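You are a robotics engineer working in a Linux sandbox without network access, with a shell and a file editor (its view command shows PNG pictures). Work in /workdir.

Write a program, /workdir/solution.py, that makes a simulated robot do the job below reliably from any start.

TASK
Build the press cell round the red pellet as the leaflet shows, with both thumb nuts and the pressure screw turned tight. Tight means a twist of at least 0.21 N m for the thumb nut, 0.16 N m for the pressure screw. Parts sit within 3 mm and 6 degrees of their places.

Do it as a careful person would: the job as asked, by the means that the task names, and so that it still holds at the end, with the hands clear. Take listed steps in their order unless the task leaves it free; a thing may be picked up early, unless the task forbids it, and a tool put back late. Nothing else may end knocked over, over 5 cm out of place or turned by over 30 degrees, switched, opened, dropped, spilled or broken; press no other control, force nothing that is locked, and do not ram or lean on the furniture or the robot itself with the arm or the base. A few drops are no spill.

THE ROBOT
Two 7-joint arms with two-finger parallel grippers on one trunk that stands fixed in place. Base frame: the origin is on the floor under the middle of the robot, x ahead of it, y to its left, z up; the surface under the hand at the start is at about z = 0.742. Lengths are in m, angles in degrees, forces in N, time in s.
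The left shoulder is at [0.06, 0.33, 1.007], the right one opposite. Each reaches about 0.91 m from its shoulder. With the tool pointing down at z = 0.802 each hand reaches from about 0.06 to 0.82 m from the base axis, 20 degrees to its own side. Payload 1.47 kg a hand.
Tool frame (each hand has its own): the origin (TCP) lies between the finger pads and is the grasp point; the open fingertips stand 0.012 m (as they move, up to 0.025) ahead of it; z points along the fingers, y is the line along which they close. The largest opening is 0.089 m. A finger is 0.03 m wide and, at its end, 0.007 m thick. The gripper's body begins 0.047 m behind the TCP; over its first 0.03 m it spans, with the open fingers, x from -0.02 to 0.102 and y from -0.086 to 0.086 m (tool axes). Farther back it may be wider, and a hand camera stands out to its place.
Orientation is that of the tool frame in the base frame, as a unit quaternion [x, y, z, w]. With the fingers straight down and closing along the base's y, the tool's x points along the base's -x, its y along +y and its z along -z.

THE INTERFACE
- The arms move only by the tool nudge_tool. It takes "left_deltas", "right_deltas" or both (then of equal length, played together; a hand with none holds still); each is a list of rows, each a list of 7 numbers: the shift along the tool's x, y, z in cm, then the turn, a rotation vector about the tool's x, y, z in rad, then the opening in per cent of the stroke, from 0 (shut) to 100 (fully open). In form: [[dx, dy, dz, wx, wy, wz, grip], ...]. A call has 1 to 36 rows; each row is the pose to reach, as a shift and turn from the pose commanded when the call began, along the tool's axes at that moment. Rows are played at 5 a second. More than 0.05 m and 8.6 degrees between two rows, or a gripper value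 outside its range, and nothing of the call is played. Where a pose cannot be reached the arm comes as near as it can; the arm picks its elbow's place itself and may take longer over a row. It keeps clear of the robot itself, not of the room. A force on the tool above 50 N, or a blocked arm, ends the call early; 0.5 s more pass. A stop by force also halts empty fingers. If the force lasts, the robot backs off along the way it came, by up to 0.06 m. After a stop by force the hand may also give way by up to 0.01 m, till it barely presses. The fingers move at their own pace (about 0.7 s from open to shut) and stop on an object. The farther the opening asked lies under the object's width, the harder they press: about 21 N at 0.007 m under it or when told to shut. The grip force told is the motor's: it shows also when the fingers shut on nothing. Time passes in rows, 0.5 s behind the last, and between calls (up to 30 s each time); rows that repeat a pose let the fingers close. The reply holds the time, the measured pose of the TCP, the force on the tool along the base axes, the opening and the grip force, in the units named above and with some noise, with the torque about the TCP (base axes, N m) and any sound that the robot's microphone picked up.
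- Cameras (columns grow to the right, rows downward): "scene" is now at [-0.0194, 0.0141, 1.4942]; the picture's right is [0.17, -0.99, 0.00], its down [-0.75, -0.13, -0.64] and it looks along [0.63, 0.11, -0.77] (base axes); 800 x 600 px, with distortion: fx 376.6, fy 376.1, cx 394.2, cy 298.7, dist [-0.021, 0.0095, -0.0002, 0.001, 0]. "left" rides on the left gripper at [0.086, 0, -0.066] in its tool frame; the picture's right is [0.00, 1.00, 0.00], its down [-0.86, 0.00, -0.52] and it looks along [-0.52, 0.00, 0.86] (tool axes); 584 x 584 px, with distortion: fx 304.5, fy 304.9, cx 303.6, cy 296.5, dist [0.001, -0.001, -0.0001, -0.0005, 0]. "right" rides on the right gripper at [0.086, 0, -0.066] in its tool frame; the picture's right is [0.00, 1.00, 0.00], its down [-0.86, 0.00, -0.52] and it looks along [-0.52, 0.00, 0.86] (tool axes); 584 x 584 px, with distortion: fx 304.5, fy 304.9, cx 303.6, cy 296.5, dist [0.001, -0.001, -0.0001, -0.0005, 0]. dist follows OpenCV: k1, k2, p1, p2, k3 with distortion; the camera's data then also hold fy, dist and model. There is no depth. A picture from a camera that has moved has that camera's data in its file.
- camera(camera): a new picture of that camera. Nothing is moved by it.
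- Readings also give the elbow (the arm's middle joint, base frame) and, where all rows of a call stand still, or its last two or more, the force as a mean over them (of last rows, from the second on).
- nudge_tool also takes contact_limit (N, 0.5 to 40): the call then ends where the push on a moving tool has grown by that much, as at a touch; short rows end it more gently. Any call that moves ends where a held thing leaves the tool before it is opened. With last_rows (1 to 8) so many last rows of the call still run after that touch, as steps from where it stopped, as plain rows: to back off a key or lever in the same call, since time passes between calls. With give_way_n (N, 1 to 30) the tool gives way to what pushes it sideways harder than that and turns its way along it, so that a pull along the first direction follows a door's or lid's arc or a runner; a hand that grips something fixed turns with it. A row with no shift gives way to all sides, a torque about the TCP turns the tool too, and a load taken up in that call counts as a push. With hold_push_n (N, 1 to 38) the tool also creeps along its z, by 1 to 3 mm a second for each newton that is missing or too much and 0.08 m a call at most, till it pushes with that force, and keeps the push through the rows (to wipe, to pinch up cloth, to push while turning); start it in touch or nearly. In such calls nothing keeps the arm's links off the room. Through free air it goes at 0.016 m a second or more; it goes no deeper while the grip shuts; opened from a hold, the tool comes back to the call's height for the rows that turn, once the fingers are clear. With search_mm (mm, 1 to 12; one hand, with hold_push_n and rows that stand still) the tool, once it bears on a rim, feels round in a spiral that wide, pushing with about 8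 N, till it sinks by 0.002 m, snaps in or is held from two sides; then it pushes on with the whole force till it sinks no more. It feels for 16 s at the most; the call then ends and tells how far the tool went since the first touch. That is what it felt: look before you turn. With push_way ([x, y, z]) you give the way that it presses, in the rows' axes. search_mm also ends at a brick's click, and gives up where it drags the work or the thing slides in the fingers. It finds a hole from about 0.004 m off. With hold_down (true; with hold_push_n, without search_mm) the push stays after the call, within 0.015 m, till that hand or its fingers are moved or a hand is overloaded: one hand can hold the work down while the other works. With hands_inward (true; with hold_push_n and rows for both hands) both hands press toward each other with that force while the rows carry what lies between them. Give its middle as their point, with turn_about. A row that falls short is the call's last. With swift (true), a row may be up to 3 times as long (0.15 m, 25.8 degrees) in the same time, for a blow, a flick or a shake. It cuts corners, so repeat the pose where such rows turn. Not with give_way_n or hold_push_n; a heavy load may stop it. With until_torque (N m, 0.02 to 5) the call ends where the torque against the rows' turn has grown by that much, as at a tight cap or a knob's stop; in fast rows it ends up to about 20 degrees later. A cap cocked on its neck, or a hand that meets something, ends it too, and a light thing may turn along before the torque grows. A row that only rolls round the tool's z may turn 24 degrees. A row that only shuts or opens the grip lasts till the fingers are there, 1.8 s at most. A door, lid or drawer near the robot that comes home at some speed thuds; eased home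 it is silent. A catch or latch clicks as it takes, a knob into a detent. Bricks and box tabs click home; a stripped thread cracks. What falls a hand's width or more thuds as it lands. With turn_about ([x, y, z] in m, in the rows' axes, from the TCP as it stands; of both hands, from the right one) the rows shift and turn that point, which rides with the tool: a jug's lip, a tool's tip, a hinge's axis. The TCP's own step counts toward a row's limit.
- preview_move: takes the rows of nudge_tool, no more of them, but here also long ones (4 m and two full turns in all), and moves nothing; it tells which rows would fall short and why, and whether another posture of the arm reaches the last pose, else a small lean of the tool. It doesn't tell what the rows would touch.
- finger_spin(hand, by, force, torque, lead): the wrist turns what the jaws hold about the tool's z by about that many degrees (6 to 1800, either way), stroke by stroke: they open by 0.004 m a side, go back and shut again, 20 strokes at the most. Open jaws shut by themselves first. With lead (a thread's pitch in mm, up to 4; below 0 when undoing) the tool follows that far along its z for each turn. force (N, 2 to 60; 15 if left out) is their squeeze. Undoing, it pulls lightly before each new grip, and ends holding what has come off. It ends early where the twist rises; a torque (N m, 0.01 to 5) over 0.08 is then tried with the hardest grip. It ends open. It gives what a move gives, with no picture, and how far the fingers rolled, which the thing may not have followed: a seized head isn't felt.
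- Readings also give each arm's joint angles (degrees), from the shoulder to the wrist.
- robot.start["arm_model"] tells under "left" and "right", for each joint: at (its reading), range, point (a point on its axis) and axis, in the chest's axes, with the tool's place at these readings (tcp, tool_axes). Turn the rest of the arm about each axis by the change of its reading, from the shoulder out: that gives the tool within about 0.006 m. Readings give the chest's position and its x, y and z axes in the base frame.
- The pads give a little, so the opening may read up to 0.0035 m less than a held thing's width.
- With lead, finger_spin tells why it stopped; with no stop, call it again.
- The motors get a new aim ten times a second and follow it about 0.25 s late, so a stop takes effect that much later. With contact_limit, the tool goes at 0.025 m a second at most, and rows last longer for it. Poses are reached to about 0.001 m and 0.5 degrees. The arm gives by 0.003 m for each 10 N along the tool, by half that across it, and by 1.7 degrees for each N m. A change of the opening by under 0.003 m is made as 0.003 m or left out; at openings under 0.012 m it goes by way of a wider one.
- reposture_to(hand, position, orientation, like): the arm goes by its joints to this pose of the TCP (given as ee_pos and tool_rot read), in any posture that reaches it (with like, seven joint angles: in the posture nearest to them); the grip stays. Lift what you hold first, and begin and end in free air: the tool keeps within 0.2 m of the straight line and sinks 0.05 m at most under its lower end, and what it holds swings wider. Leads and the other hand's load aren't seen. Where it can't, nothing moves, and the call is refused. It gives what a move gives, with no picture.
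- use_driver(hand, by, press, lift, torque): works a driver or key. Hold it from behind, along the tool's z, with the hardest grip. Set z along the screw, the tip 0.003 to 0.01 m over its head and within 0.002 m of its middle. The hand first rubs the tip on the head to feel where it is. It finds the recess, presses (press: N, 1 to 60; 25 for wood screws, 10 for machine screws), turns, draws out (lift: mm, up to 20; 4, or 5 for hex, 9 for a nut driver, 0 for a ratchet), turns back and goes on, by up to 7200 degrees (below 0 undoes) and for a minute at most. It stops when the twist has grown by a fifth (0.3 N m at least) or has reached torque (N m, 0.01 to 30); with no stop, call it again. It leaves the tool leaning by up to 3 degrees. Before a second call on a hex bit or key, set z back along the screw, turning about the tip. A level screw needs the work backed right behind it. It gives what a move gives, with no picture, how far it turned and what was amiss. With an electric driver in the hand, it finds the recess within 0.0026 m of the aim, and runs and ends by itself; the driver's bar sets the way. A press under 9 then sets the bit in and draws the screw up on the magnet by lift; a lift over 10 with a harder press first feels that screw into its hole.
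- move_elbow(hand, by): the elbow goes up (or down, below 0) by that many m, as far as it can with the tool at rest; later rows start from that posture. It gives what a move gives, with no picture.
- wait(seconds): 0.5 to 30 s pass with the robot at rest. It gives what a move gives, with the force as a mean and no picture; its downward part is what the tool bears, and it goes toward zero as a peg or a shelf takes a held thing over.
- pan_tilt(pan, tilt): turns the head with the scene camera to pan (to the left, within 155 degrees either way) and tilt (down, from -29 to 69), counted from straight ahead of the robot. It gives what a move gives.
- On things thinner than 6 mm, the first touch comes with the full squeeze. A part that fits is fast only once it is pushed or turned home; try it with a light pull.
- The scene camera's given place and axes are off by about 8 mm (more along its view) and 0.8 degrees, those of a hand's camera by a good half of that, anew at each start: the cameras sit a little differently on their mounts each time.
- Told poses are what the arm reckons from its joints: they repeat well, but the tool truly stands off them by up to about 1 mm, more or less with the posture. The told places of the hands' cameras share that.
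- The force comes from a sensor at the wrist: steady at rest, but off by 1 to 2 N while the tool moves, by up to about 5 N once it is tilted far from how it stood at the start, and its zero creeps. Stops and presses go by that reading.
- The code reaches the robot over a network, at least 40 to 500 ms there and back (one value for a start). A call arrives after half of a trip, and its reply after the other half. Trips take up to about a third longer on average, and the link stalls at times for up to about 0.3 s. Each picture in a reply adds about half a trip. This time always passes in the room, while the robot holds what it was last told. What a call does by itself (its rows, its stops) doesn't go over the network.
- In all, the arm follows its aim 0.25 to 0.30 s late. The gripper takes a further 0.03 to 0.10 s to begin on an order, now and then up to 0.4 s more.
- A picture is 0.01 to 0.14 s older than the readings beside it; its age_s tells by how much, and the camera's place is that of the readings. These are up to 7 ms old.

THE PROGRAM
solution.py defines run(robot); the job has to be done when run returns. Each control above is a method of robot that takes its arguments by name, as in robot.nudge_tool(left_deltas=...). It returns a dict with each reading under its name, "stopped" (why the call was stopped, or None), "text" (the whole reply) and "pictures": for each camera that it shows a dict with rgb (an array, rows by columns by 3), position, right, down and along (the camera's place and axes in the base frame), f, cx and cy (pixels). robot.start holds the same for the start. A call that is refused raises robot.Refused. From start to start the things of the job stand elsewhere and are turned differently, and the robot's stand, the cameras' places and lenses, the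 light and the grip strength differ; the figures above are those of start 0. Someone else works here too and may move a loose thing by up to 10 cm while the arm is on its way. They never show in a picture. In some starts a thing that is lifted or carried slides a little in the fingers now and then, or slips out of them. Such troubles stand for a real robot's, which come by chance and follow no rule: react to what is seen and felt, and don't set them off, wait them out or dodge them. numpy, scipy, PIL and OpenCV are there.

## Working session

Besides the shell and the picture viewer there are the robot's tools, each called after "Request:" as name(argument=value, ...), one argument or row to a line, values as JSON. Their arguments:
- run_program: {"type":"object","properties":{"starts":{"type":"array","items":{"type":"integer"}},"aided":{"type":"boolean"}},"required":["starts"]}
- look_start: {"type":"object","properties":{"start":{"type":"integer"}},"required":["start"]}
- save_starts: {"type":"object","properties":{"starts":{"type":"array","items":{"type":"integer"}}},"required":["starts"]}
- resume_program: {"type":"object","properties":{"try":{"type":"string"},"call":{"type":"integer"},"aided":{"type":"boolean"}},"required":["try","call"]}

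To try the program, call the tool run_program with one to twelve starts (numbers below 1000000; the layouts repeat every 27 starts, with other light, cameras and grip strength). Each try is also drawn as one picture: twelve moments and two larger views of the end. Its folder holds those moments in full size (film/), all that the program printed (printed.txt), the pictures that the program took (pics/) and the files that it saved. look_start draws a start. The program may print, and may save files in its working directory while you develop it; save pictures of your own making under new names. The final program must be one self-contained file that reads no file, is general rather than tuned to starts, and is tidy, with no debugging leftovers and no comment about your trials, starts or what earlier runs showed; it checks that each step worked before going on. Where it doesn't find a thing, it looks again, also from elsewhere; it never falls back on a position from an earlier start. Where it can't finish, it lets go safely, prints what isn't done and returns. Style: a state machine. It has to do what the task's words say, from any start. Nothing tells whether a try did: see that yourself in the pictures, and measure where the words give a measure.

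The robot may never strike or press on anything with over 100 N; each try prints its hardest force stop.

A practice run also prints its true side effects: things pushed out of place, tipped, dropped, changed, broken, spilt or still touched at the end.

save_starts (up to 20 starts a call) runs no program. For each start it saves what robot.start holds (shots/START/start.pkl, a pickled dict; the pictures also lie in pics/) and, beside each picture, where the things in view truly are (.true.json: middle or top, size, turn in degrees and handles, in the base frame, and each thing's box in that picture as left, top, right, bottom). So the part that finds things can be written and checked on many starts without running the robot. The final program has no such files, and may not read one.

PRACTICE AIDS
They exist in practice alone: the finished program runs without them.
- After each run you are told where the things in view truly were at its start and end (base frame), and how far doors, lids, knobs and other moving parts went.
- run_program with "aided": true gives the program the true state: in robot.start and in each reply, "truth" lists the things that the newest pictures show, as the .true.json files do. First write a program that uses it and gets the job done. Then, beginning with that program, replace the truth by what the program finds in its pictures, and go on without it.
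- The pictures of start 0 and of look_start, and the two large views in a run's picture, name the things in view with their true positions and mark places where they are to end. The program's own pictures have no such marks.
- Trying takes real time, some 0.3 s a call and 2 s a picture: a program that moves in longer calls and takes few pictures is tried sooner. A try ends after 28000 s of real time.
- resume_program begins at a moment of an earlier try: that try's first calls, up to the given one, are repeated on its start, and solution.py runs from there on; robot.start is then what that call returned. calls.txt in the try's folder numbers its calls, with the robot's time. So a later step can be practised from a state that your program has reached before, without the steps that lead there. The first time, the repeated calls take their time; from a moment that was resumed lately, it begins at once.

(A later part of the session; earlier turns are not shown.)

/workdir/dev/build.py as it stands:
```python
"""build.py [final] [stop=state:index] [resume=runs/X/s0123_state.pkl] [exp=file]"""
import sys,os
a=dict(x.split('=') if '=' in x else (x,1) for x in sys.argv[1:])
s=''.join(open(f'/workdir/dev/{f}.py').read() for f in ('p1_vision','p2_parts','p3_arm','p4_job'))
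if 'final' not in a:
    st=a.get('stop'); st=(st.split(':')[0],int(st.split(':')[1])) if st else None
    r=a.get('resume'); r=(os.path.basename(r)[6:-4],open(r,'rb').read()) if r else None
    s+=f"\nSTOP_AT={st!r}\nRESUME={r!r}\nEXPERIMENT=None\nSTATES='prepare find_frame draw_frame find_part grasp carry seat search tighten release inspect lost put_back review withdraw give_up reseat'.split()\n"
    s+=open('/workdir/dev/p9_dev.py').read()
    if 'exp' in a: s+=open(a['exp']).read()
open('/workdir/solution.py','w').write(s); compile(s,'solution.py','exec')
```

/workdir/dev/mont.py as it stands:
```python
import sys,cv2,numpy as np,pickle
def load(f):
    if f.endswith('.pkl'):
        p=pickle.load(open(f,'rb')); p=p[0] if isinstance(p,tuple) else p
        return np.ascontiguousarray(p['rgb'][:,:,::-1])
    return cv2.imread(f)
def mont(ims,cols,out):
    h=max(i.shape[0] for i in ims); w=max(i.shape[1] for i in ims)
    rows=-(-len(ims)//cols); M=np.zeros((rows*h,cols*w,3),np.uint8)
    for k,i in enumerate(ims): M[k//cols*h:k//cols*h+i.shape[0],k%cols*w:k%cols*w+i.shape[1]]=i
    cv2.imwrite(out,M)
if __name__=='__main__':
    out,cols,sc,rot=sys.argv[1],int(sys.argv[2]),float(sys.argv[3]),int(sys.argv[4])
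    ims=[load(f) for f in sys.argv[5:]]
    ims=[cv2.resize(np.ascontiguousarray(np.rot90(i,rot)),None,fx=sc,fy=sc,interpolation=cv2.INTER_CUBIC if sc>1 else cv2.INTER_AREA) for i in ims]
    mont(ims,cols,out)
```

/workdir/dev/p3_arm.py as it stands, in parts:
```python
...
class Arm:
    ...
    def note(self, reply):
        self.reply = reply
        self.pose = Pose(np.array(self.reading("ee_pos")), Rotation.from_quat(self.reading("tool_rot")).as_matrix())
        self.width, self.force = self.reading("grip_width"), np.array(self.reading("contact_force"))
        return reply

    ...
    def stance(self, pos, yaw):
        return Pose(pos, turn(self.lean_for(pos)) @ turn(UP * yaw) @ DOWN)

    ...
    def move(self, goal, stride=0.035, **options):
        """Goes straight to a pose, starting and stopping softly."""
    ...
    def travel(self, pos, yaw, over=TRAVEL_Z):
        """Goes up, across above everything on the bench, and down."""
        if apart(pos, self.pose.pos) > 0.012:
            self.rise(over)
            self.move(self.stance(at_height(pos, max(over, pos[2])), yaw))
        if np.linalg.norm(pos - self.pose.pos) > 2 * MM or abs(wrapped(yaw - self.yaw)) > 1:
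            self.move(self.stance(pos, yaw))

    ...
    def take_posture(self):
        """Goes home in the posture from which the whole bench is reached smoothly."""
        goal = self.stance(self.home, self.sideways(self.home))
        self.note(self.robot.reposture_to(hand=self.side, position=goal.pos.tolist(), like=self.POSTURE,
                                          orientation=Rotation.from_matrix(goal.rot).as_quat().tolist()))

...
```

```bash
cd /workdir; sed -n 1,175p runs/008_start0/log.txt | cut -c1-230
```

```text
PREPARE white insulator c0 t0
    c1 t2 l reposture_to {'position': [0.46, 0.33, 0.97]} [459.7 330.  969.4] yaw90.3 [-0.2 -0. ] F [0.1, 0.1, 0.1] Mz 0.0 w 88.7 0.2 j [2, -13, -2, 131, 0, 63, -89] 
    c2 t5 r reposture_to {'position': [0.46, -0.33, 0.97]} [ 459.9 -330.1  969.8] yaw-90.0 [ 0.3 -0.2] F [-0.2, 0.2, 0.0] Mz 0.0 w 88.7 0.0 j [3, -13, -3, 131, 0, 63, -90] 
    c3 t6 l 3  [459.9 329.7 969.6] yaw90.1 [-0.1 -0.1] F [0.0, 0.0, 0.2] Mz 0.0 w 88.7 0.1 j  
    pic 1 (c4)
    c5 t8 l 3  [459.9 329.7 969.7] yaw90.1 [-0.1 -0.1] F [0.2, 0.0, 0.3] Mz 0.0 w 49.9 0.1 j  
    pic 2 (c6)
    c7 t10 l 3  [459.9 329.7 969.6] yaw90.1 [-0.1 -0.1] F [0.1, 0.1, 0.3] Mz 0.0 w 20.1 0.0 j  
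    pic 3 (c8)
    c9 t13 l 3  [459.9 329.7 969.6] yaw90.1 [-0.1 -0.1] F [-0.1, 0.2, 0.3] Mz 0.0 w 88.7 0.0 j  
  CAL [ 6.3  3.  -4.1] 0.96
    c10 t14 r 3  [ 459.9 -329.8  969.9] yaw-89.8 [ 0.2 -0.2] F [0.0, 0.1, 0.2] Mz -0.01 w 88.7 0.1 j  
    pic 4 (c11)
    c12 t17 r 3  [ 459.9 -329.8  969.9] yaw-89.8 [ 0.2 -0.2] F [-0.1, 0.0, 0.2] Mz 0.0 w 49.9 0.0 j  
    pic 5 (c13)
    c14 t19 r 3  [ 459.9 -329.8  969.9] yaw-89.8 [ 0.2 -0.2] F [-0.1, 0.1, 0.3] Mz -0.01 w 20.1 0.1 j  
    pic 6 (c15)
    c16 t21 r 3  [ 459.9 -329.8  969.9] yaw-89.8 [ 0.2 -0.2] F [0.2, 0.0, 0.2] Mz 0.0 w 88.7 0.0 j  
  CAL [ 4.  -2.9 -3.6] 0.92
FIND_FRAME white insulator c16 t21
    c17 t24 l 12  [579.4  40.  980.2] yaw61.0 [0.2 0.1] F [-0.1, 0.0, 0.2] Mz 0.0 w 88.7 0.1 j [20, 25, 12, 82, -5, 74, -87] 
    pic 7 (c18)
  SPOT frame [[574, 82]]
    c19 t28 l 12  [574.1  81.2 933.9] yaw3.8 [-0.2  0.1] F [0.1, 0.2, -0.3] Mz -0.01 w 88.7 0.1 j [9, 22, 20, 95, -8, 64, -145] 
    pic 8 (c20)
    c21 t32 l 11  [574.7  82.6 935.5] yaw64.6 [-0.1 -0.2] F [0.0, 0.0, -0.1] Mz -0.01 w 88.7 0.0 j [16, 21, 12, 95, -5, 64, -87] 
    pic 9 (c22)
  FIT frame [8, 9] [573.3  81.6 740.8] yaw172.3 tilt0.0 d [ 0.6  0.1 -1.2] [ 0.   0.  -0.1] score 0.62 share 1.00
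DRAW_FRAME white insulator c22 t32
    c23 t34 l 3  [502.9  90.7 935. ] yaw61.5 [0.3 0. ] F [0.1, 0.1, 0.0] Mz 0.0 w 49.9 0.0 j  
    pic 10 (c24)
  FIT frame [10] [573.4  82.  740.8] yaw172.3 tilt0.0 d [-0.1 -0.4  0. ] [0.  0.  0.1] score 0.63 share 1.00
    c25 t35 l 1  [504.8  91.9 910.2] yaw61.5 [0.1 0.1] F [-0.1, -0.2, -0.1] Mz 0.0 w 49.9 0.0 j  
    c26 t36 l 2  [503.7  91.1 909.8] yaw62.0 [0.1 0.1] F [0.1, -0.1, 0.0] Mz 0.0 w 49.9 0.0 j  
    c27 t38 l 2  [504.6  91.1 910. ] yaw61.8 [-0.3  0.1] F [0.2, -0.1, -0.1] Mz 0.0 w 49.9 0.0 j  
    c28 t46 l 36 {'contact_limit': 5} [503.6  91.6 835.9] yaw61.8 [-0.3 -0. ] F [-0.2, -0.1, 0.2] Mz -0.01 w 49.9 0.1 j [16, 17, 13, 119, -5, 44, -87] 
    c29 t47 l 3  [503.9  91.5 835.8] yaw61.8 [-0.3 -0. ] F [1.2, -1.0, 0.2] Mz -0.03 w 14.9 21.0 j  
    c30 t51 l 13  [433.2  92.6 836.9] yaw61.8 [-0.1 -0.2] F [8.0, 0.5, 0.2] Mz 0.01 w 14.9 20.6 j [17, 6, 16, 133, -3, 40, -84] 
    c31 t55 l 16  [427.7   3.8 835.4] yaw61.8 [0.7 0.2] F [3.1, 5.9, 0.0] Mz 0.03 w 14.9 21.3 j [24, 16, 18, 121, -7, 45, -71] 
    c32 t56 l 1  [427.8   3.7 835.4] yaw61.7 [0.7 0.2] F [-0.3, 9.0, 3.2] Mz 0.05 w 14.9 20.7 j  
    c33 t58 l 3  [427.7   3.7 835.4] yaw61.8 [0.7 0.2] F [0.1, 0.0, 0.3] Mz 0.0 w 49.6 0.0 j  
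    c34 t60 l 4  [426.   -0.2 935.5] yaw61.4 [-0.7 -0.2] F [0.6, -0.1, 0.2] Mz -0.01 w 49.6 0.0 j  
FIND_FRAME white insulator c34 t60
    c35 t61 l 5  [497.6  -6.1 978.7] yaw52.3 [0.1 0.3] F [-0.2, -0.1, 0.1] Mz -0.01 w 49.6 0.0 j  
    pic 11 (c36)
  SPOT frame [[493, 42]]
    c37 t66 l 12  [492.8  41.4 936.1] yaw-3.7 [0.1 0.1] F [0.1, -0.3, 0.3] Mz 0.0 w 49.6 0.1 j [12, 12, 24, 108, -6, 61, -146] 
    pic 12 (c38)
    c39 t69 l 11  [493.3  41.4 934.7] yaw56.5 [-0.1 -0.2] F [0.3, -0.1, -0.1] Mz -0.01 w 49.6 0.1 j [16, 12, 19, 109, -4, 60, -87] 
    pic 13 (c40)
  FIT frame [12, 13] [493.1  41.5 740.6] yaw26.7 tilt0.0 d [-0.1 -0.  -1.4] [0. 0. 0.] score 0.71 share 0.97
FIND_PART white insulator c40 t69
    c41 t73 l 14  [630.4 309.9 936.4] yaw58.0 [0.3 0. ] F [-0.1, -0.3, 0.2] Mz -0.01 w 88.7 0.1 j [-4, 21, 7, 95, -3, 64, -118] 
    pic 14 (c42)
  SPOT red pellet [[632, 317]]
  SPOT blue jacket [[692, 380]]
  SPOT beige sleeve [[571, 253]]
  SPOT white insulator [[570, 315]]
  SPOT black insulator [[568, 377]]
  SPOT brass plunger [[695, 257]]
  SPOT steel anvil [[630, 378]]
GRASP white insulator c42 t73
    c43 t77 l 7  [569.1 314.9 933.6] yaw31.4 [-0.1 -0.1] F [-0.2, 0.1, 0.1] Mz -0.01 w 88.7 0.1 j  
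    c44 t78 l 3  [570.  315.  861.3] yaw31.0 [-0.   0.1] F [0.2, -0.5, 0.6] Mz 0.0 w 88.7 0.1 j  
    pic 15 (c45)
    c46 t82 l 11  [569.5 315.2 859.5] yaw91.5 [-0.2  0.2] F [0.1, -0.2, 0.1] Mz -0.01 w 88.7 0.0 j [-1, 15, 3, 117, -1, 48, -86] 
    pic 16 (c47)
  FIT white insulator [15, 16] [569.6 315.1 745.7] yaw0.0 tilt0.0 d [-0.1  0.2 -0. ] [0. 0. 0.] score 0.89 share 1.00
    c48 t83 l 3  [570.3 315.3 790.8] yaw91.5 [-0.2 -0. ] F [0.3, -0.2, 0.3] Mz 0.0 w 48.0 0.1 j  
    c49 t84 l 2  [568.7 315.  790.3] yaw91.5 [0.3 0. ] F [0.0, -0.1, 0.2] Mz -0.01 w 48.0 0.0 j  
    c50 t86 l 2  [569.7 315.1 790.5] yaw91.0 [-0.2 -0.1] F [0.2, -0.2, 0.2] Mz 0.0 w 48.0 0.1 j  
    c51 t88 l 10 {'contact_limit': 3.0} [570.3 315.1 775.6] yaw91.0 [-0.2 -0.1] F [0.1, -0.6, 0.3] Mz -0.01 w 48.0 0.0 j [-1, 24, 3, 119, -2, 36, -86] 
    c52 t90 l 1  [569.1 315.1 775.6] yaw91.5 [0.3 0. ] F [0.0, -0.2, 0.0] Mz -0.01 w 48.0 0.0 j  
    c53 t91 l 2  [570.2 315.  775.4] yaw91.5 [-0.2 -0.2] F [0.2, 0.0, -0.1] Mz -0.01 w 48.0 0.0 j  
    c54 t92 l 2  [569.3 314.8 774.4] yaw91.0 [-0.2 -0.1] F [0.0, -0.1, 0.0] Mz 0.0 w 48.0 0.1 j  
    c55 t94 l 3  [569.4 314.8 774.7] yaw91.0 [-0.2 -0.1] F [0.1, -0.4, 0.1] Mz 0.0 w 36.0 20.5 j  
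    c56 t95 l 4  [569.1 314.9 805.4] yaw91.0 [-0.2 -0.1] F [0.0, -0.3, -0.4] Mz -0.01 w 36.0 20.7 j  
  held [-0.4 -0.  29. ] [ 0.  -0.2  0. ] 
CARRY white insulator c56 t95
    c57 t97 l 5  [569.1 314.5 934.7] yaw91.0 [0.2 0.1] F [0.2, -0.1, 0.1] Mz 0.0 w 36.0 21.0 j  
    c58 t101 l 17  [493.5  40.9 934.3] yaw8.6 [0.1 0.1] F [-0.1, -0.2, 0.2] Mz -0.01 w 36.0 20.6 j [12, 12, 23, 108, -6, 61, -134] 
    c59 t102 l 3  [493.4  41.4 859.7] yaw8.1 [0.1 0.1] F [-0.1, 0.2, -0.2] Mz -0.01 w 36.0 20.5 j  
    pic 17 (c60)
    c61 t106 l 11  [493.7  42.1 860.7] yaw68.2 [-0.3 -0. ] F [0.1, -0.4, 0.0] Mz -0.01 w 36.0 21.0 j [23, 17, 12, 114, -4, 49, -75] 
    pic 18 (c62)
  FIT white insulator [18] [494.   42.6 831.3] yaw68.2 tilt0.2 d [ 0.3 -0.  -0.4] [-0.  0.  0.] score 0.66 share 0.89
  FIT frame [17, 18] [493.2  41.6 740.8] yaw26.6 tilt0.0 d [0.1 0.  0.2] [ 0.   0.  -0.1] score 0.70 share 0.76
  held [-0.7 -0.  29.4] [-0.  -0.2 -0. ] 
SEAT white insulator c62 t106
    c63 t108 l 3  [492.2  41.1 788.1] yaw68.1 [-0.2 -0.1] F [0.1, -0.3, 0.2] Mz -0.01 w 36.0 20.9 j  
    c64 t109 l 2  [493.6  41.6 787.6] yaw68.7 [-0.3 -0. ] F [0.1, -0.3, -0.2] Mz 0.0 w 36.0 21.2 j  
    c65 t110 l 2  [493.   40.4 788.7] yaw68.2 [-0.4  0.3] F [0.2, -0.1, 0.0] Mz -0.01 w 36.0 21.1 j  
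    c66 t112 l 8 {'contact_limit': 3.0} [492.9  40.3 785.3] yaw68.2 [-0.3  0.5] F [0.0, 0.3, -0.3] Mz -0.01 w 36.0 20.8 j  stopped in row 4 (left hand): the force on the tool changed by as much as was asked; the commanded pose now
      | stopped in row 4 (left hand): the force on the tool changed by as much as was asked; the commanded pose now lies on the row's line, as far along as the tool got
  held [-0.7 -0.  29.4] [-0.  -0.2 -0. ] height 15.0
RELEASE white insulator c66 t112
    c67 t113 l 3  [493.1  40.3 785.5] yaw68.2 [-0.4  0.3] F [-0.1, 0.0, 0.1] Mz -0.01 w 48.0 0.0 j  
    c68 t114 l 2  [493.2  40.6 800.2] yaw68.2 [-0.4  0.3] F [0.0, -0.2, -0.2] Mz -0.02 w 48.0 0.1 j  
INSPECT white insulator c68 t114
    c69 t118 l 11  [493.1  40.4 860.6] yaw8.5 [ 0.2 -0.2] F [0.1, -0.6, 0.1] Mz -0.01 w 70.1 0.1 j [13, 18, 23, 114, -9, 50, -131] 
    pic 19 (c70)
    c71 t121 l 11  [493.3  40.2 859.9] yaw68.2 [0.1 0.3] F [-0.1, -0.3, 0.2] Mz -0.01 w 70.1 0.1 j [20, 18, 15, 114, -6, 50, -74] 
    pic 20 (c72)
  FIT white insulator [19, 20] [493.2  41.  752.4] yaw68.2 tilt0.4 d [ 0.3 -0.2 -3.4] [0. 0. 0.] score 0.88 share 0.77
  fitted white insulator [-0.3 -0.5 11.6]
FIND_PART steel anvil c72 t121
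    c73 t123 l 3  [493.1  40.2 935.2] yaw68.1 [-0.1 -0.1] F [0.2, -0.2, 0.1] Mz -0.02 w 88.7 0.0 j  
    c74 t127 l 17  [629.8 378.6 934.7] yaw65.1 [-0.3  0.1] F [0.1, -0.3, -0.2] Mz 0.0 w 88.7 0.1 j [-7, 21, 2, 95, 0, 64, -120] 
    pic 21 (c75)
  SPOT red pellet [[631, 316]]
  SPOT blue jacket [[691, 380]]
  SPOT beige sleeve []
  SPOT black insulator [[568, 376]]
  SPOT brass plunger [[695, 256]]
  SPOT steel anvil [[630, 378], [629, 315]]
GRASP steel anvil c75 t127
    c76 t131 l 10  [630.2 378.4 860.4] yaw121.7 [ 0.3 -0.2] F [0.2, -0.2, 0.4] Mz 0.01 w 88.7 0.1 j [2, 26, -8, 101, 4, 54, -66] 
    pic 22 (c77)
    c78 t135 l 11  [629.3 377.9 860. ] yaw-178.4 [0.1 0.1] F [0.2, -0.2, 0.2] Mz -0.01 w 88.7 0.0 j [10, 27, -17, 101, 9, 54, -9] 
    pic 23 (c79)
  FIT steel anvil [22, 23] [629.9 379.5 744. ] yaw0.0 tilt0.0 d [ 0.3  1.8 -1.7] [0. 0. 0.] score 0.51 share 1.00
    c80 t137 l 3  [629.5 378.9 803. ] yaw-178.1 [0.1 0.2] F [0.0, -0.2, -0.1] Mz 0.0 w 24.8 0.1 j  
    c81 t138 l 2  [630.5 379.6 803.3] yaw-178.4 [-0.2 -0.3] F [-0.3, -0.3, 0.1] Mz 0.0 w 24.8 0.3 j  
    c82 t139 l 2  [629.4 379.4 803.5] yaw-178.4 [-0.2 -0.3] F [0.1, -0.1, -0.1] Mz -0.01 w 24.8 0.1 j  
    c83 t143 l 14 {'contact_limit': 3.0} [629.4 379.6 782. ] yaw-178.4 [-0.2 -0.2] F [-0.1, -0.5, 0.2] Mz -0.01 w 24.8 0.1 j [8, 34, -15, 104, 12, 44, -12] 
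    c84 t144 l 1  [629.9 379.3 782.4] yaw-177.9 [0.3 0.3] F [-0.1, 0.0, 0.3] Mz -0.01 w 24.8 0.1 j  
    c85 t145 l 2  [629.7 379.5 781.9] yaw-178.3 [ 0.  -0.1] F [0.0, -0.2, 0.5] Mz -0.01 w 24.8 0.3 j  
    c86 t146 l 2  [629.8 379.6 782. ] yaw-178.3 [ 0.  -0.1] F [-0.2, -0.2, 0.5] Mz -0.01 w 24.8 0.2 j  
    c87 t148 l 3  [630.2 380.1 783.1] yaw-178.3 [ 0.  -0.1] F [-0.9, -0.2, 2.8] Mz -0.01 w 12.7 21.4 j  
    c88 t149 l 4  [630.  380.  811.5] yaw-178.3 [ 0. -0.] F [-0.2, -0.2, -0.8] Mz -0.01 w 12.7 21.4 j  
  held [-0.4  0.  39.1] [ 0.  -0.1  0. ] 
CARRY steel anvil c88 t149
    c89 t151 l 5  [629.8 379.8 935. ] yaw-178.3 [ 0.  -0.1] F [-0.2, -0.2, -0.8] Mz -0.01 w 12.7 20.8 j  
    c90 t158 l 33  [494.   41.3 936.4] yaw8.4 [0.1 0.1] F [0.5, 0.0, -0.6] Mz 0.0 w 12.7 20.7 j [20, 12, 15, 108, -4, 61, -135] 
    c91 t160 l 3  [494.1  41.8 860.3] yaw8.5 [-0.4  0.2] F [0.2, -0.3, -0.8] Mz -0.02 w 12.7 21.1 j  
    pic 24 (c92)
    c93 t163 l 11  [492.7  42.1 859.8] yaw68.1 [ 0.  -0.3] F [0.0, -0.1, -0.4] Mz -0.01 w 12.7 21.2 j [30, 17, 4, 115, -2, 49, -77] 
    pic 25 (c94)
  FIT steel anvil [25] [493.2  42.8 820.5] yaw68.1 tilt0.4 d [ 0.4 -0.  -0.2] [ 0.   0.5 -0. ] score 0.58 share 0.44
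  FIT frame [24, 25] [493.4  41.4 741.4] yaw26.7 tilt0.0 d [ 0.  -0.3  0.6] [0. 0. 0.] score 0.75 share 0.73
  FIT white insulator [24, 25] [493.   40.6 753.6] yaw68.3 tilt0.4 d [-0.3  0.3  0.5] [0. 0. 0.] score 0.83 share 1.00
  held [-0.8 -0.  39.3] [-0.   0.4  0. ] 
SEAT steel anvil c94 t163
    c95 t165 l 2  [492.5  39.3 809.9] yaw68.5 [ 0.5 -0.1] F [0.0, -0.3, -0.4] Mz -0.01 w 12.7 20.9 j  
    c96 t166 l 2  [492.4  39.4 809.4] yaw68.5 [ 0.5 -0.1] F [0.2, -0.2, -0.6] Mz -0.01 w 12.7 21.1 j  
    c97 t167 l 2  [492.2  39.6 809.1] yaw68.5 [ 0.5 -0.1] F [0.0, -0.3, -0.6] Mz -0.01 w 12.7 20.9 j  
    c98 t169 l 8 {'contact_limit': 3.0} [493.1  39.8 803.1] yaw68.7 [ 0.5 -0.1] F [-0.2, 0.5, -0.6] Mz -0.01 w 12.7 20.7 j  stopped in row 6 (left hand): the force on the tool changed by as much as was asked; the commanded pose no
      | stopped in row 6 (left hand): the force on the tool changed by as much as was asked; the commanded pose now lies on the row's line, as far along as the tool got
  held [-0.8 -0.  39.3] [-0.   0.4  0. ] height 22.4
RELEASE steel anvil c98 t169
    c99 t171 l 3  [493.2  39.7 803.1] yaw68.1 [ 0.6 -0.1] F [-0.3, -0.1, 0.2] Mz -0.01 w 24.8 0.0 j  
    c100 t172 l 2  [492.7  40.1 826.1] yaw68.1 [ 0.5 -0.1] F [0.3, 0.0, 0.2] Mz -0.01 w 24.8 0.0 j  
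INSPECT steel anvil c100 t172
    c101 t175 l 11  [492.8  40.1 859.8] yaw8.5 [-0.2 -0.4] F [0.3, -0.2, -0.1] Mz -0.01 w 69.8 0.0 j [20, 17, 14, 114, -6, 49, -134] 
    pic 26 (c102)
    c103 t178 l 11  [492.4  40.  859.6] yaw67.8 [0.1 0.3] F [0.0, -0.2, 0.0] Mz -0.01 w 69.8 0.0 j [27, 17, 7, 114, -3, 50, -76] 
    pic 27 (c104)
  FIT steel anvil [26, 27] [493.4  41.4 761.6] yaw68.7 tilt0.1 d [ 0.5  0.2 -2.2] [0. 0. 0.] score 0.51 share 0.95
  fitted steel anvil [ 0.1  0.1 20.2]
FIND_PART beige sleeve c104 t178
    c105 t180 l 3  [492.1  40.2 935.6] yaw67.8 [ 0. -0.] F [0.2, 0.0, -0.1] Mz -0.01 w 88.3 0.0 j  
    c106 t184 l 14  [571.4 253.4 935.1] yaw51.6 [-0.3  0.1] F [0.1, -0.1, 0.1] Mz -0.01 w 88.3 0.0 j [9, 11, 0, 109, 0, 60, -120] 
    pic 28 (c107)
  SPOT red pellet [[631, 317]]
  SPOT blue jacket [[691, 380]]
  SPOT beige sleeve [[571, 253]]
  SPOT black insulator [[568, 377]]
  SPOT brass plunger [[695, 257]]
GRASP beige sleeve c107 t184
    c108 t187 l 6  [571.5 252.8 859.7] yaw21.6 [ 0.2 -0.1] F [-0.1, 0.1, 0.3] Mz -0.01 w 88.3 0.0 j  
    pic 29 (c109)
    c110 t190 l 11  [571.3 253.6 860.1] yaw81.1 [ 0.1 -0.2] F [0.0, 0.0, 0.4] Mz -0.01 w 88.3 0.1 j [16, 16, -8, 115, 3, 48, -92] 
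    pic 30 (c111)
  FIT beige sleeve [29, 30] [571.3 253.5 745. ] yaw0.0 tilt0.0 d [ 0.1  0.2 -0.7] [0. 0. 0.] score 0.69 share 1.00
    c112 t192 l 2  [571.  253.4 810.6] yaw81.5 [-0.1  0.2] F [-0.1, 0.0, 0.4] Mz -0.01 w 35.7 0.0 j  
```

View /workdir/runs/008_start0/film.png

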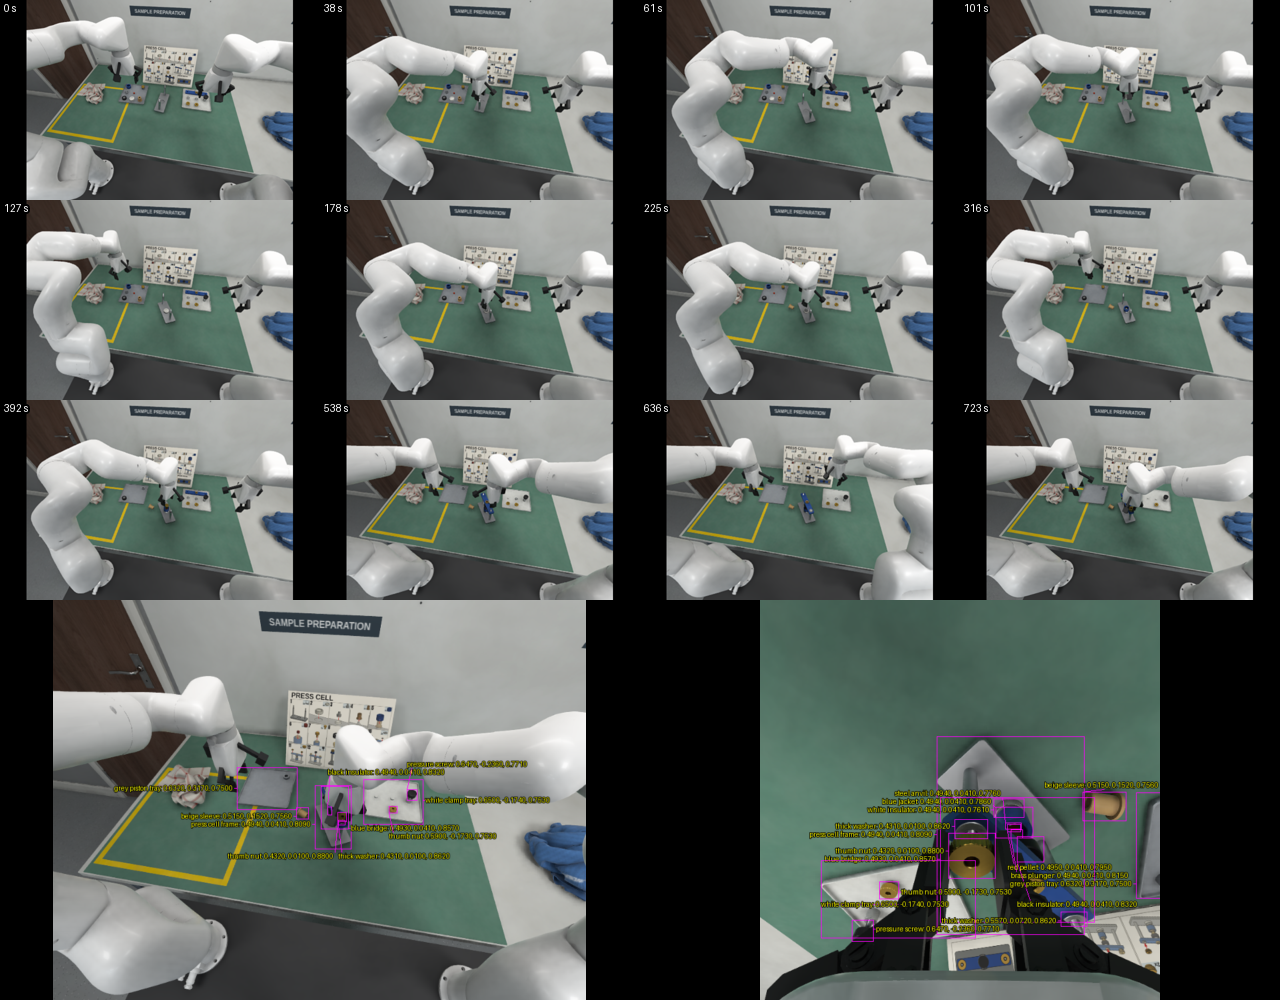

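```bash
cd /workdir; sed -n '176,$p' runs/008_start0/log.txt | grep -v '      | stopped in' | awk '/^SEAT/{p=1} /^INSPECT/{p=0} p||!/^    /' | grep -v SPOT | cut -c1-150
```

```text
  held [ 0.2 -0.  38.6] [0.  0.1 0. ] 
CARRY beige sleeve c120 t205
  FIT beige sleeve [32] [492.7  38.2 832.2] yaw68.2 tilt2.5 d [-2.7  0.1  2. ] [-0.   2.7 -0. ] score 0.65 share 0.66
  FIT frame [31, 32] [493.1  41.6 741.3] yaw26.6 tilt0.0 d [-0.2  0.4 -0.2] [ 0.   0.  -0.1] score 0.73 share 0.71
  FIT steel anvil [31, 32] [493.2  41.5 761.9] yaw68.6 tilt0.1 d [-0.2 -0.2  0.5] [0. 0. 0.] score 0.52 share 1.00
  held [ 2.9  0.1 36.5] [0.  2.8 0. ] 
SEAT beige sleeve c126 t216
    c127 t218 l 2  [493.1  42.8 829.4] yaw68.2 [ 2.4 -1. ] F [-0.2, -0.1, 0.4] Mz -0.01 w 24.5 21.0 j  
    c128 t219 l 2  [494.4  42.3 830.4] yaw68.6 [ 2.6 -1. ] F [0.1, -0.1, -0.2] Mz -0.01 w 24.5 21.3 j  
    c129 t220 l 2  [492.9  42.  829.2] yaw68.6 [ 2.6 -1. ] F [0.0, -0.2, 0.3] Mz -0.01 w 24.5 21.0 j  
    c130 t221 l 16 {'contact_limit': 3.0} [493.3  41.8 827.6] yaw68.6 [ 2.6 -0.8] F [0.0, 0.2, 0.8] Mz -0.01 w 24.5 20.6 j [34, 20, 0, 115, -4, 46, -7
  held [ 2.9  0.1 36.5] [0.  2.8 0. ] height 49.7
RELEASE beige sleeve c130 t221
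    c131 t223 l 3  [493.3  42.6 827.6] yaw68.6 [ 2.6 -0.8] F [0.2, 0.0, 0.3] Mz -0.01 w 35.7 0.1 j  
    c132 t225 l 4  [493.   42.8 867.2] yaw68.6 [ 2.6 -1. ] F [-0.1, -0.2, 0.0] Mz -0.02 w 35.7 0.0 j  
INSPECT beige sleeve c132 t225
  FIT beige sleeve [33, 34] [492.8  40.3 791. ] yaw68.6 tilt0.2 d [-0.4 -0.3  0. ] [0. 0. 0.] score -0.11 share 1.00
  fitted beige sleeve [-0.9 -1.  49.7]
FIND_PART blue jacket c136 t231
GRASP blue jacket c139 t237
  FIT blue jacket [36, 37] [691.8 380.7 744.7] yaw0.0 tilt0.0 d [ 0.1  0.3 -1. ] [0. 0. 0.] score 0.87 share 1.00
  held [ 0.6 -0.  32. ] [ 0.  -0.1  0. ] 
CARRY blue jacket c152 t258
  FIT blue jacket [39] [493.2  41.2 848.6] yaw68.1 tilt0.7 d [0.2 0.  0.8] [0.  0.7 0. ] score 0.69 share 0.78
  FIT frame [38, 39] [493.5  41.5 741.1] yaw26.7 tilt0.0 d [ 0.3 -0.3 -0.2] [0.  0.  0.1] score 0.71 share 0.79
  FIT beige sleeve [38, 39] [493.3  40.  790.6] yaw68.7 tilt0.2 d [-0.1 -0.1 -0.2] [0. 0. 0.] score -0.23 share 0.79
  held [ 0.4  0.  31.3] [-0.   0.7  0. ] 
SEAT blue jacket c158 t270
    c159 t271 l 2  [493.2  41.5 842.8] yaw68.6 [ 0.9 -0.5] F [0.1, 0.2, 0.1] Mz -0.01 w 36.3 20.7 j  
    c160 t272 l 2  [493.2  41.5 842.1] yaw68.2 [ 0.5 -0.3] F [0.1, 0.4, -0.2] Mz -0.02 w 36.3 20.7 j  
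    c161 t274 l 2  [493.5  41.5 842. ] yaw68.2 [ 0.4 -0.3] F [0.0, 0.1, -0.2] Mz -0.01 w 36.3 20.7 j  
    c162 t280 l 26 {'contact_limit': 3.0} [493.7  41.2 804.5] yaw68.2 [ 0.4 -0.3] F [-0.5, 0.0, 0.4] Mz -0.01 w 36.3 20.6 j [34, 23, 0, 116, -1, 41, -
  held [ 0.4  0.  31.3] [-0.   0.7  0. ] height 32.2
RELEASE blue jacket c162 t280
    c163 t281 l 3  [493.3  42.1 804.7] yaw68.2 [ 0.4 -0.3] F [0.2, 0.0, 0.5] Mz -0.01 w 49.6 0.0 j  
    c164 t283 l 5  [493.8  41.6 856.4] yaw68.2 [ 0.4 -0.3] F [0.0, 0.1, 0.3] Mz -0.01 w 49.6 0.2 j  
INSPECT blue jacket c164 t283
  FIT blue jacket [40, 41] [493.9  41.8 772.1] yaw68.2 tilt0.2 d [ 0.7  0.1 -1.1] [0. 0. 0.] score 0.80 share 0.72
  fitted blue jacket [ 0.5  0.1 31.1]
FIND_PART red pellet c168 t290
GRASP red pellet c171 t296
  FIT red pellet [43, 44] [631.7 317.1 744.8] yaw0.0 tilt0.0 d [ 0.3  0.4 -0.9] [0. 0. 0.] score 0.82 share 1.00
  held [ 0.2 -0.  28.8] [0.  0.2 0. ] 
CARRY red pellet c183 t314
  FIT red pellet [46] [493.5  41.5 847.1] yaw56.4 tilt0.5 d [ 0.2 -0.   0.2] [-0.  -0.4 -0. ] score 0.45 share 0.62
  FIT frame [45, 46] [493.3  41.1 741.3] yaw26.8 tilt0.0 d [-0.3 -0.2  0.2] [0.  0.  0.1] score 0.74 share 0.72
  FIT beige sleeve [45, 46] [492.9  39.8 791.2] yaw68.8 tilt0.2 d [-0.1  0.   0.2] [0. 0. 0.] score -0.13 share 0.78
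  held [ 0.  -0.  28.6] [ 0.  -0.3  0. ] 
SEAT red pellet c189 t325
    c190 t327 l 2  [493.2  41.  840.5] yaw55.9 [-0.5  0.4] F [0.2, 0.1, 0.2] Mz -0.01 w 12.7 21.2 j  
    c191 t328 l 2  [492.9  41.4 839.2] yaw56.5 [-0.3  0.3] F [0.2, -0.1, 0.2] Mz -0.01 w 12.7 20.3 j  
    c192 t329 l 2  [493.8  41.4 840.2] yaw56.5 [-0.3 -0.2] F [-0.1, 0.0, 0.2] Mz -0.01 w 12.7 20.9 j  
    c193 t332 l 8 {'contact_limit': 3.0} [493.9  41.6 826.5] yaw56.5 [-0.4 -0.1] F [0.2, -0.1, 0.4] Mz 0.0 w 12.7 20.9 j  
  held [ 0.  -0.  28.6] [ 0.  -0.3  0. ] height 56.7
RELEASE red pellet c193 t332
    c194 t333 l 3  [493.8  41.5 826.5] yaw56.5 [ 0. -0.] F [0.1, -0.1, 0.2] Mz -0.01 w 24.5 0.1 j  
    c195 t334 l 2  [493.9  41.4 840.2] yaw56.5 [-0.1 -0.1] F [0.2, 0.1, 0.2] Mz -0.01 w 24.5 0.1 j  
INSPECT red pellet c195 t334
  FIT red pellet [47, 48] [493.9  41.4 797.9] yaw56.5 tilt0.2 d [0. 0. 0.] [0. 0. 0.] score 0.00 share 0.00
  fitted red pellet [ 0.7 -0.  56.7]
FIND_PART brass plunger c199 t341
GRASP brass plunger c202 t346
  FIT brass plunger [50, 51] [695.4 256.7 745.5] yaw0.0 tilt0.0 d [ 0.5  0.3 -0.2] [0. 0. 0.] score 0.77 share 1.00
  held [-0.3  0.  42.8] [ 0.  -0.1  0. ] 
CARRY brass plunger c215 t366
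  FIT brass plunger [53] [493.6  42.1 846.8] yaw56.1 tilt1.2 d [ 0.6  0.1 -0.3] [ 0.  -1.1  0. ] score 0.53 share 0.73
  FIT frame [52, 53] [493.4  41.6 740.8] yaw26.7 tilt0.0 d [ 0.2  0.4 -0.5] [ 0.   0.  -0.1] score 0.76 share 0.70
  FIT beige sleeve [52, 53] [493.4  40.3 790.9] yaw68.7 tilt0.2 d [ 0.1 -0.4  0.4] [0. 0. 0.] score -0.20 share 0.71
  held [-0.9  0.1 43.1] [-0.  -1.2 -0. ] 
SEAT brass plunger c221 t377
    c222 t379 l 2  [493.9  41.7 854.3] yaw56.4 [-1.1  0.3] F [0.5, -0.6, -0.1] Mz 0.0 w 25.7 21.3 j  
    c223 t380 l 2  [493.5  41.4 853.9] yaw56.4 [-1.1  0.8] F [0.1, 0.0, -0.4] Mz 0.0 w 25.7 21.4 j  
    c224 t383 l 11 {'contact_limit': 3.0} [493.6  41.6 842.2] yaw56.4 [-1.1  0.8] F [-0.1, 0.2, 0.9] Mz -0.01 w 25.7 20.8 j [34, 19, -1, 115, 2, 47, -
  held [-0.9  0.1 43.1] [-0.  -1.2 -0. ] height 58.3
RELEASE brass plunger c224 t383
    c225 t384 l 3  [493.6  41.6 842.2] yaw56.4 [-1.1  1. ] F [0.0, 0.1, 0.3] Mz -0.01 w 38.1 0.1 j  
    c226 t386 l 3  [493.1  41.7 866.7] yaw56.4 [-1.1  0.8] F [0.1, -0.1, -0.3] Mz -0.02 w 37.5 0.0 j  
INSPECT brass plunger c226 t386
  FIT brass plunger [54, 55] [492.9  41.  798.7] yaw56.4 tilt0.2 d [-0.7  0.1 -0.3] [0. 0. 0.] score 0.80 share 1.00
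  fitted brass plunger [-0.7 -0.3 57.9]
FIND_PART black insulator c230 t392
GRASP black insulator c233 t398
  FIT black insulator [57, 58] [567.9 377.4 744.9] yaw0.0 tilt0.0 d [ 0.1  0.5 -0.8] [0. 0. 0.] score 0.88 share 1.00
  held [-0.1 -0.  28.3] [ 0.  -0.2  0. ] 
CARRY black insulator c246 t417
  FIT black insulator [60] [493.2  41.3 870. ] yaw56.1 tilt0.3 d [-0.7 -0.   0.7] [0.  0.1 0. ] score 0.77 share 0.87
  FIT frame [59, 60] [493.2  41.5 740.9] yaw26.6 tilt0.0 d [-0.1  0.   0.1] [ 0.   0.  -0.1] score 0.75 share 0.70
  FIT brass plunger [59, 60] [492.8  41.  798.4] yaw56.3 tilt0.2 d [ 0.  -0.  -0.4] [0. 0. 0.] score 0.78 share 1.00
  held [ 0.7 -0.  27.6] [ 0.  -0.1 -0. ] 
SEAT black insulator c252 t429
    c253 t430 l 2  [493.2  41.6 861.9] yaw56.1 [-0.1 -0.2] F [0.3, 0.1, 0.1] Mz 0.01 w 36.0 21.2 j  
    c254 t432 l 2  [492.8  41.4 860.9] yaw56.6 [-0.2  0.3] F [0.3, 0.3, 0.0] Mz -0.01 w 36.0 20.6 j  
    c255 t433 l 2  [493.3  41.9 862.1] yaw56.3 [ 0. -0.] F [0.3, 0.1, 0.0] Mz -0.01 w 36.0 20.9 j  
    c256 t435 l 9 {'contact_limit': 3.0} [493.8  40.9 855.2] yaw56.3 [ 0. -0.] F [0.2, 0.1, 0.1] Mz 0.0 w 36.0 21.4 j [39, 17, -6, 114, 2, 48, -92] st
  held [ 0.7 -0.  27.6] [ 0.  -0.1 -0. ] height 86.8
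RELEASE black insulator c256 t435
    c257 t436 l 3  [493.6  41.8 855.9] yaw56.3 [ 0. -0.] F [0.2, 0.0, 0.2] Mz -0.01 w 48.0 0.0 j  
    c258 t438 l 2  [493.1  42.3 873. ] yaw56.3 [ 0. -0.] F [0.3, 0.3, -0.1] Mz -0.01 w 48.0 0.0 j  
INSPECT black insulator c258 t438
  FIT black insulator [61, 62] [493.6  41.3 823.6] yaw56.3 tilt0.1 d [ 0.8  0.4 -4.1] [0. 0. 0.] score 0.81 share 1.00
  fitted black insulator [ 0.2 -0.4 82.7]
FIND_PART blue bridge c262 t444
GRASP blue bridge c266 t452
  FIT blue bridge [64, 65] [ 709.9 -174.7  745.6] yaw88.9 tilt0.0 d [-0.2 -0.3 -0.1] [ 0.  0. -0.] score 0.91 share 1.00
  held [ 0.3  0.  27.1] [0.  0.5 0. ] 
CARRY blue bridge c280 t474
  FIT blue bridge [67] [493.   42.1 913. ] yaw-154.3 tilt1.8 d [-0.  -0.5 -2.3] [-0.  -2.4 -0.5] score 0.43 share 0.92
  FIT frame [66, 67] [493.1  41.5 741.7] yaw26.8 tilt0.0 d [-0.1  0.   0.9] [0.  0.  0.1] score 0.65 share 0.81
  held [ 0.3 -0.5 29.4] [ 0.  -2.   0.5] 
SEAT blue bridge c285 t487
    c286 t489 r 2  [492.3  40.7 908.9] yaw-152.7 [ 1.  -1.5] F [-0.1, 0.8, -1.7] Mz 0.02 w 31.9 20.8 j  
    c287 t490 r 2  [492.4  40.6 908.5] yaw-152.8 [ 1.  -1.6] F [0.2, 1.8, -2.2] Mz -0.04 w 31.9 20.8 j  
    c288 t491 r 2  [492.7  39.3 909.8] yaw-152.3 [ 0.5 -1.8] F [-0.1, 0.7, -1.9] Mz 0.03 w 31.9 21.4 j  
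    c289 t493 r 25 {'contact_limit': 3.0} [491.6  39.6 908.5] yaw-152.3 [ 0.5 -1.8] F [-0.1, 0.2, -1.9] Mz 0.03 w 31.9 21.0 j [48, 21, -8, 100, 3, 57,
  held [ 0.3 -0.5 29.4] [ 0.  -2.   0.5] height 137.3
RELEASE blue bridge c289 t493
    c290 t494 r 3  [492.2  39.7 909.1] yaw-152.3 [ 0.5 -1.8] F [-0.3, 0.5, -0.6] Mz 0.03 w 43.7 0.1 j  
    c291 t496 r 5  [492.   39.5 958.7] yaw-152.6 [ 0.7 -2. ] F [-0.2, 0.5, -0.2] Mz 0.03 w 43.7 0.0 j  
INSPECT blue bridge c291 t496
  FIT blue bridge [68, 69] [494.4  39.8 880.7] yaw-152.6 tilt0.3 d [-1.3  1.5  1.6] [-0.   0.   0.2] score -0.01 share 1.00
  fitted blue bridge [  0.4  -2.1 138.9]
FIND_PART washer c295 t503
GRASP washer c297 t510
  FIT washer [71, 72] [ 649.2 -111.5  752.1] yaw0.0 tilt0.0 d [-0.  -0.1 -0.6] [0. 0. 0.] score 0.61 share 1.00
  held [ 0.6  0.  25.1] [0.  0.4 0. ] 
CARRY washer c311 t531
  FIT washer [74] [429.5  10.5 916.2] yaw-14.8 tilt0.9 d [-0.6 -0.1  0.7] [ 0.   0.2 -0. ] score 0.45 share 0.87
  FIT frame [73, 74] [493.8  41.5 742. ] yaw26.9 tilt0.0 d [ 0.6 -0.3  0.3] [0.  0.  0.1] score 0.43 share 0.77
  FIT other [73, 74] [431.4   9.9 742. ] yaw26.9 tilt0.0 d [ 0.1 -0.   0. ] [0. 0. 0.] score 0.18 share 0.20
  held [ 1.2 -0.1 24.4] [-0.   0.6  0. ] 
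SEAT washer c316 t541
    c317 t543 r 2  [432.4   9.4 904.7] yaw-14.4 [ 0.1 -0.7] F [0.3, 0.5, -0.2] Mz 0.03 w 21.7 21.3 j  
    c318 t544 r 2  [432.4   9.4 905.1] yaw-14.4 [ 0.1 -0.7] F [0.0, 0.5, -0.3] Mz 0.02 w 21.7 21.3 j  
    c319 t546 r 2  [432.6   9.4 904. ] yaw-14.4 [-0.5 -0.9] F [0.3, 0.3, -0.3] Mz 0.02 w 21.7 21.5 j  
    c320 t547 r 17 {'contact_limit': 3.0} [432.2  10.4 899.1] yaw-14.4 [-0.5 -0.9] F [-0.2, 0.5, -0.3] Mz 0.03 w 21.7 21.0 j [29, 11, 14, 116, -4, 54,
  held [ 1.2 -0.1 24.4] [-0.   0.6  0. ] height 132.7
RELEASE washer c320 t547
    c321 t549 r 3  [432.3  10.5 899.2] yaw-14.4 [-0.5 -0.9] F [0.0, 0.5, -0.5] Mz 0.03 w 33.5 0.0 j  
    c322 t550 r 3  [432.4  10.2 924.5] yaw-14.4 [-0.4 -1. ] F [0.1, 0.7, -0.8] Mz 0.02 w 33.5 0.2 j  
INSPECT washer c322 t550
  FIT washer [75, 76] [430.7  10.6 874.2] yaw-14.4 tilt0.4 d [-0.7 -0.  -0.4] [0. 0. 0.] score -0.33 share 0.15
  fitted washer [-70.3   1.  132.2]
FIND_PART washer c326 t557
GRASP washer c328 t560
  FIT washer [78, 79] [ 647.4 -111.1  750.6] yaw0.0 tilt0.0 d [-1.3  0.9 -2.1] [0. 0. 0.] score 0.03 share 1.00
FIND_PART washer c334 t575
GRASP washer c336 t581
  FIT washer [81, 82] [ 647.1 -109.6  749.8] yaw0.0 tilt0.0 d [-0.7  0.6 -2.9] [0. 0. 0.] score -0.03 share 1.00
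FIND_PART washer c340 t593
GRASP washer c342 t600
  FIT washer [84, 85] [ 648.6 -110.8  751.2] yaw0.0 tilt0.0 d [-0.9  0.8 -1.5] [0. 0. 0.] score 0.05 share 1.00
FIND_PART washer c346 t612
GRASP washer c348 t618
  FIT washer [87, 88] [ 647.2 -111.4  752.3] yaw0.0 tilt0.0 d [-0.6 -0.7 -0.4] [0. 0. 0.] score -0.03 share 1.00
FIND_PART washer c352 t630
GRASP washer c354 t636
  FIT washer [90, 91] [ 647.9 -173.4  752.5] yaw0.0 tilt0.0 d [ 0.2  0.1 -0.2] [0. 0. 0.] score 0.73 share 1.00
  held [-0.4 -0.  25.9] [0.  0.2 0. ] 
CARRY washer c368 t659
  FIT washer [93] [555.5  74.  916.3] yaw-8.8 tilt0.6 d [-0.5  0.1  0.4] [ 0.  -0.7  0. ] score 0.33 share 0.85
  FIT frame [92, 93] [494.   40.9 741.5] yaw26.6 tilt0.0 d [-0.  -0.6 -0.5] [ 0.   0.  -0.3] score 0.43 share 0.78
  FIT other [92, 93] [556.6  72.3 741.5] yaw26.6 tilt0.0 d [0. 0. 0.] [0. 0. 0.] score 0.00 share 0.00
  held [ 0.1  0.1 25.5] [-0.  -0.6 -0. ] 
SEAT washer c373 t668
    c374 t670 r 2  [557.2  72.  904.8] yaw-8.8 [0.1 0.4] F [0.5, 0.5, -0.4] Mz 0.04 w 21.7 21.0 j  
    c375 t671 r 2  [557.2  72.  905.1] yaw-8.8 [0.1 0.4] F [0.3, 0.5, -0.1] Mz 0.03 w 21.7 21.0 j  
    c376 t672 r 2  [556.7  72.5 905.3] yaw-9.3 [0.1 0.9] F [0.3, 0.7, 0.2] Mz 0.04 w 21.7 20.8 j  
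    c377 t676 r 17 {'contact_limit': 3.0} [556.6  72.8 885.8] yaw-9.3 [0.1 0.9] F [0.4, 0.3, 0.6] Mz 0.05 w 21.7 20.6 j [25, 40, 20, 76, -13, 67, -125
  held [ 0.1  0.1 25.5] [-0.  -0.6 -0. ] height 118.8
RELEASE washer c377 t676
    c378 t677 r 3  [556.6  72.8 885.8] yaw-9.3 [0.1 0.9] F [0.3, 0.4, 0.1] Mz 0.04 w 33.5 0.0 j  
    c379 t679 r 3  [556.1  72.3 911.1] yaw-9.3 [0.1 0.8] F [0.3, 0.7, -0.2] Mz 0.04 w 33.5 0.0 j  
INSPECT washer c379 t679
  FIT washer [94, 95] [556.2  73.1 859.9] yaw-9.3 tilt0.3 d [ 0.1  0.2 -0.5] [0. 0. 0.] score 0.75 share 0.50
  fitted washer [ 70.    0.9 118.4]
FIND_PART thumb nut c383 t685
GRASP thumb nut c386 t689
  FIT thumb nut [97, 98] [ 591.1 -109.8  745.9] yaw0.0 tilt0.0 d [0.5 0.5 0.2] [0. 0. 0.] score 0.78 share 1.00
  held [-0.4  0.  29.6] [ 0.  -0.1  0. ] 
CARRY thumb nut c399 t709
  FIT thumb nut [100] [432.9   9.5 914.3] yaw-17.6 tilt0.4 d [ 0.4  0.  -0.4] [ 0.  -0.1 -0. ] score 0.70 share 0.79
  FIT frame [99, 100] [493.8  41.4 742.9] yaw26.9 tilt0.0 d [0.  0.5 1.4] [0.  0.  0.3] score 0.41 share 0.74
  FIT other [99, 100] [431.4   9.7 742.9] yaw26.9 tilt0.0 d [0. 0. 0.] [0. 0. 0.] score 0.00 share 0.00
  held [-0.7  0.  30. ] [-0.  -0.2  0. ] 
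SEAT thumb nut c404 t717
    c405 t719 r 2  [430.1   9.9 911.2] yaw-17.6 [0.1 0.1] F [0.1, 0.6, 0.0] Mz 0.05 w 26.7 20.9 j  
    c406 t720 r 2  [431.4   9.8 910.9] yaw-17.6 [-0.   0.6] F [0.3, 0.3, -0.6] Mz 0.04 w 26.7 22.0 j  
    c407 t721 r 2  [430.  10. 911.] yaw-17.1 [0.1 0.1] F [0.4, 0.5, -0.4] Mz 0.03 w 26.7 21.2 j  
    c408 t723 r 6 {'contact_limit': 3.0} [430.3  10.1 902. ] yaw-17.1 [0.1 0.1] F [0.1, 0.5, -0.5] Mz 0.04 w 26.7 21.2 j  
  held [-0.7  0.  30. ] [-0.  -0.2  0. ] height 129.1
TIGHTEN thumb nut c408 t723
GIVE_UP thumb nut c408 t723 not written
  held [-0.7  0.  30. ] [-0.  -0.2  0. ] 
END 408 calls 100 pics t 723.0 cpu 15
```

```bash
cd /workdir; cat > dev/e1.py <<'E'
def EXPERIMENT(job):
    r=job.robot._r; a=job.arms['left']; a.take_posture()
    a.travel(np.array([0.493,0.2,0.85]),0.0+30)
    a.move(a.stance(np.array([0.493,0.2,0.85]),90.0))
    out=[]
    def go(d,rows=1):
        rep=r.nudge_tool(left_deltas=[[*(np.array(d[:3])/10),*np.radians(d[3:]),100]]*rows); a.note(rep)
        out.append((d,a.pose.pos,a.pose.rot,rep['left_joint angles']))
    go([0]*6)
    for ax,st in ((0,.2),(1,.2),(2,.2),(4,.1),(5,.1)):
        for sg in (1,-1):
            for i in range(14):
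                d=[0.]*6; d[ax]=sg*st; go(d)
    g=np.random.default_rng(0)
    for i in range(40): go([*g.uniform(-1.5,1.5,3),0,0,0])
    for i in range(5): go([0]*6,5)
    _pk.dump(out,open('e1.pkl','wb'))
E
python3 dev/build.py exp=dev/e1.py
cat > dev/view.py <<'E'
"""view.py run out cols scale n[:x0,y0,x1,y1] ..."""
import sys,pickle,cv2,numpy as np
from mont import mont
run,out,cols,sc=sys.argv[1],sys.argv[2],int(sys.argv[3]),float(sys.argv[4])
ims=[]; box=None
for a in sys.argv[5:]:
    if ',' in a: box=[int(v) for v in a.split(',')]; continue
    r=run
    if ':' in a: r,a=a.split(':')
    im=cv2.imdecode(pickle.load(open(f'/workdir/runs/{r}/v{int(a):03d}.pkl','rb'))[0]['rgb'],1)[...,::-1]
    if box: im=im[box[1]:box[3],box[0]:box[2]]
    im=cv2.resize(np.ascontiguousarray(im[::-1,::-1]),None,fx=sc,fy=sc,interpolation=cv2.INTER_CUBIC if sc>1 else cv2.INTER_AREA)
    cv2.putText(im,a,(4,16),0,0.6,(0,255,255),2); ims.append(im)
mont(ims,cols,out)
E
python3 dev/view.py 008_start0 pics/m.png 5 1.15 150,200,450,500 18 25 31 32 39 46 53 60 74 93 100 99 66 67 77
```

```text
(no output)
```

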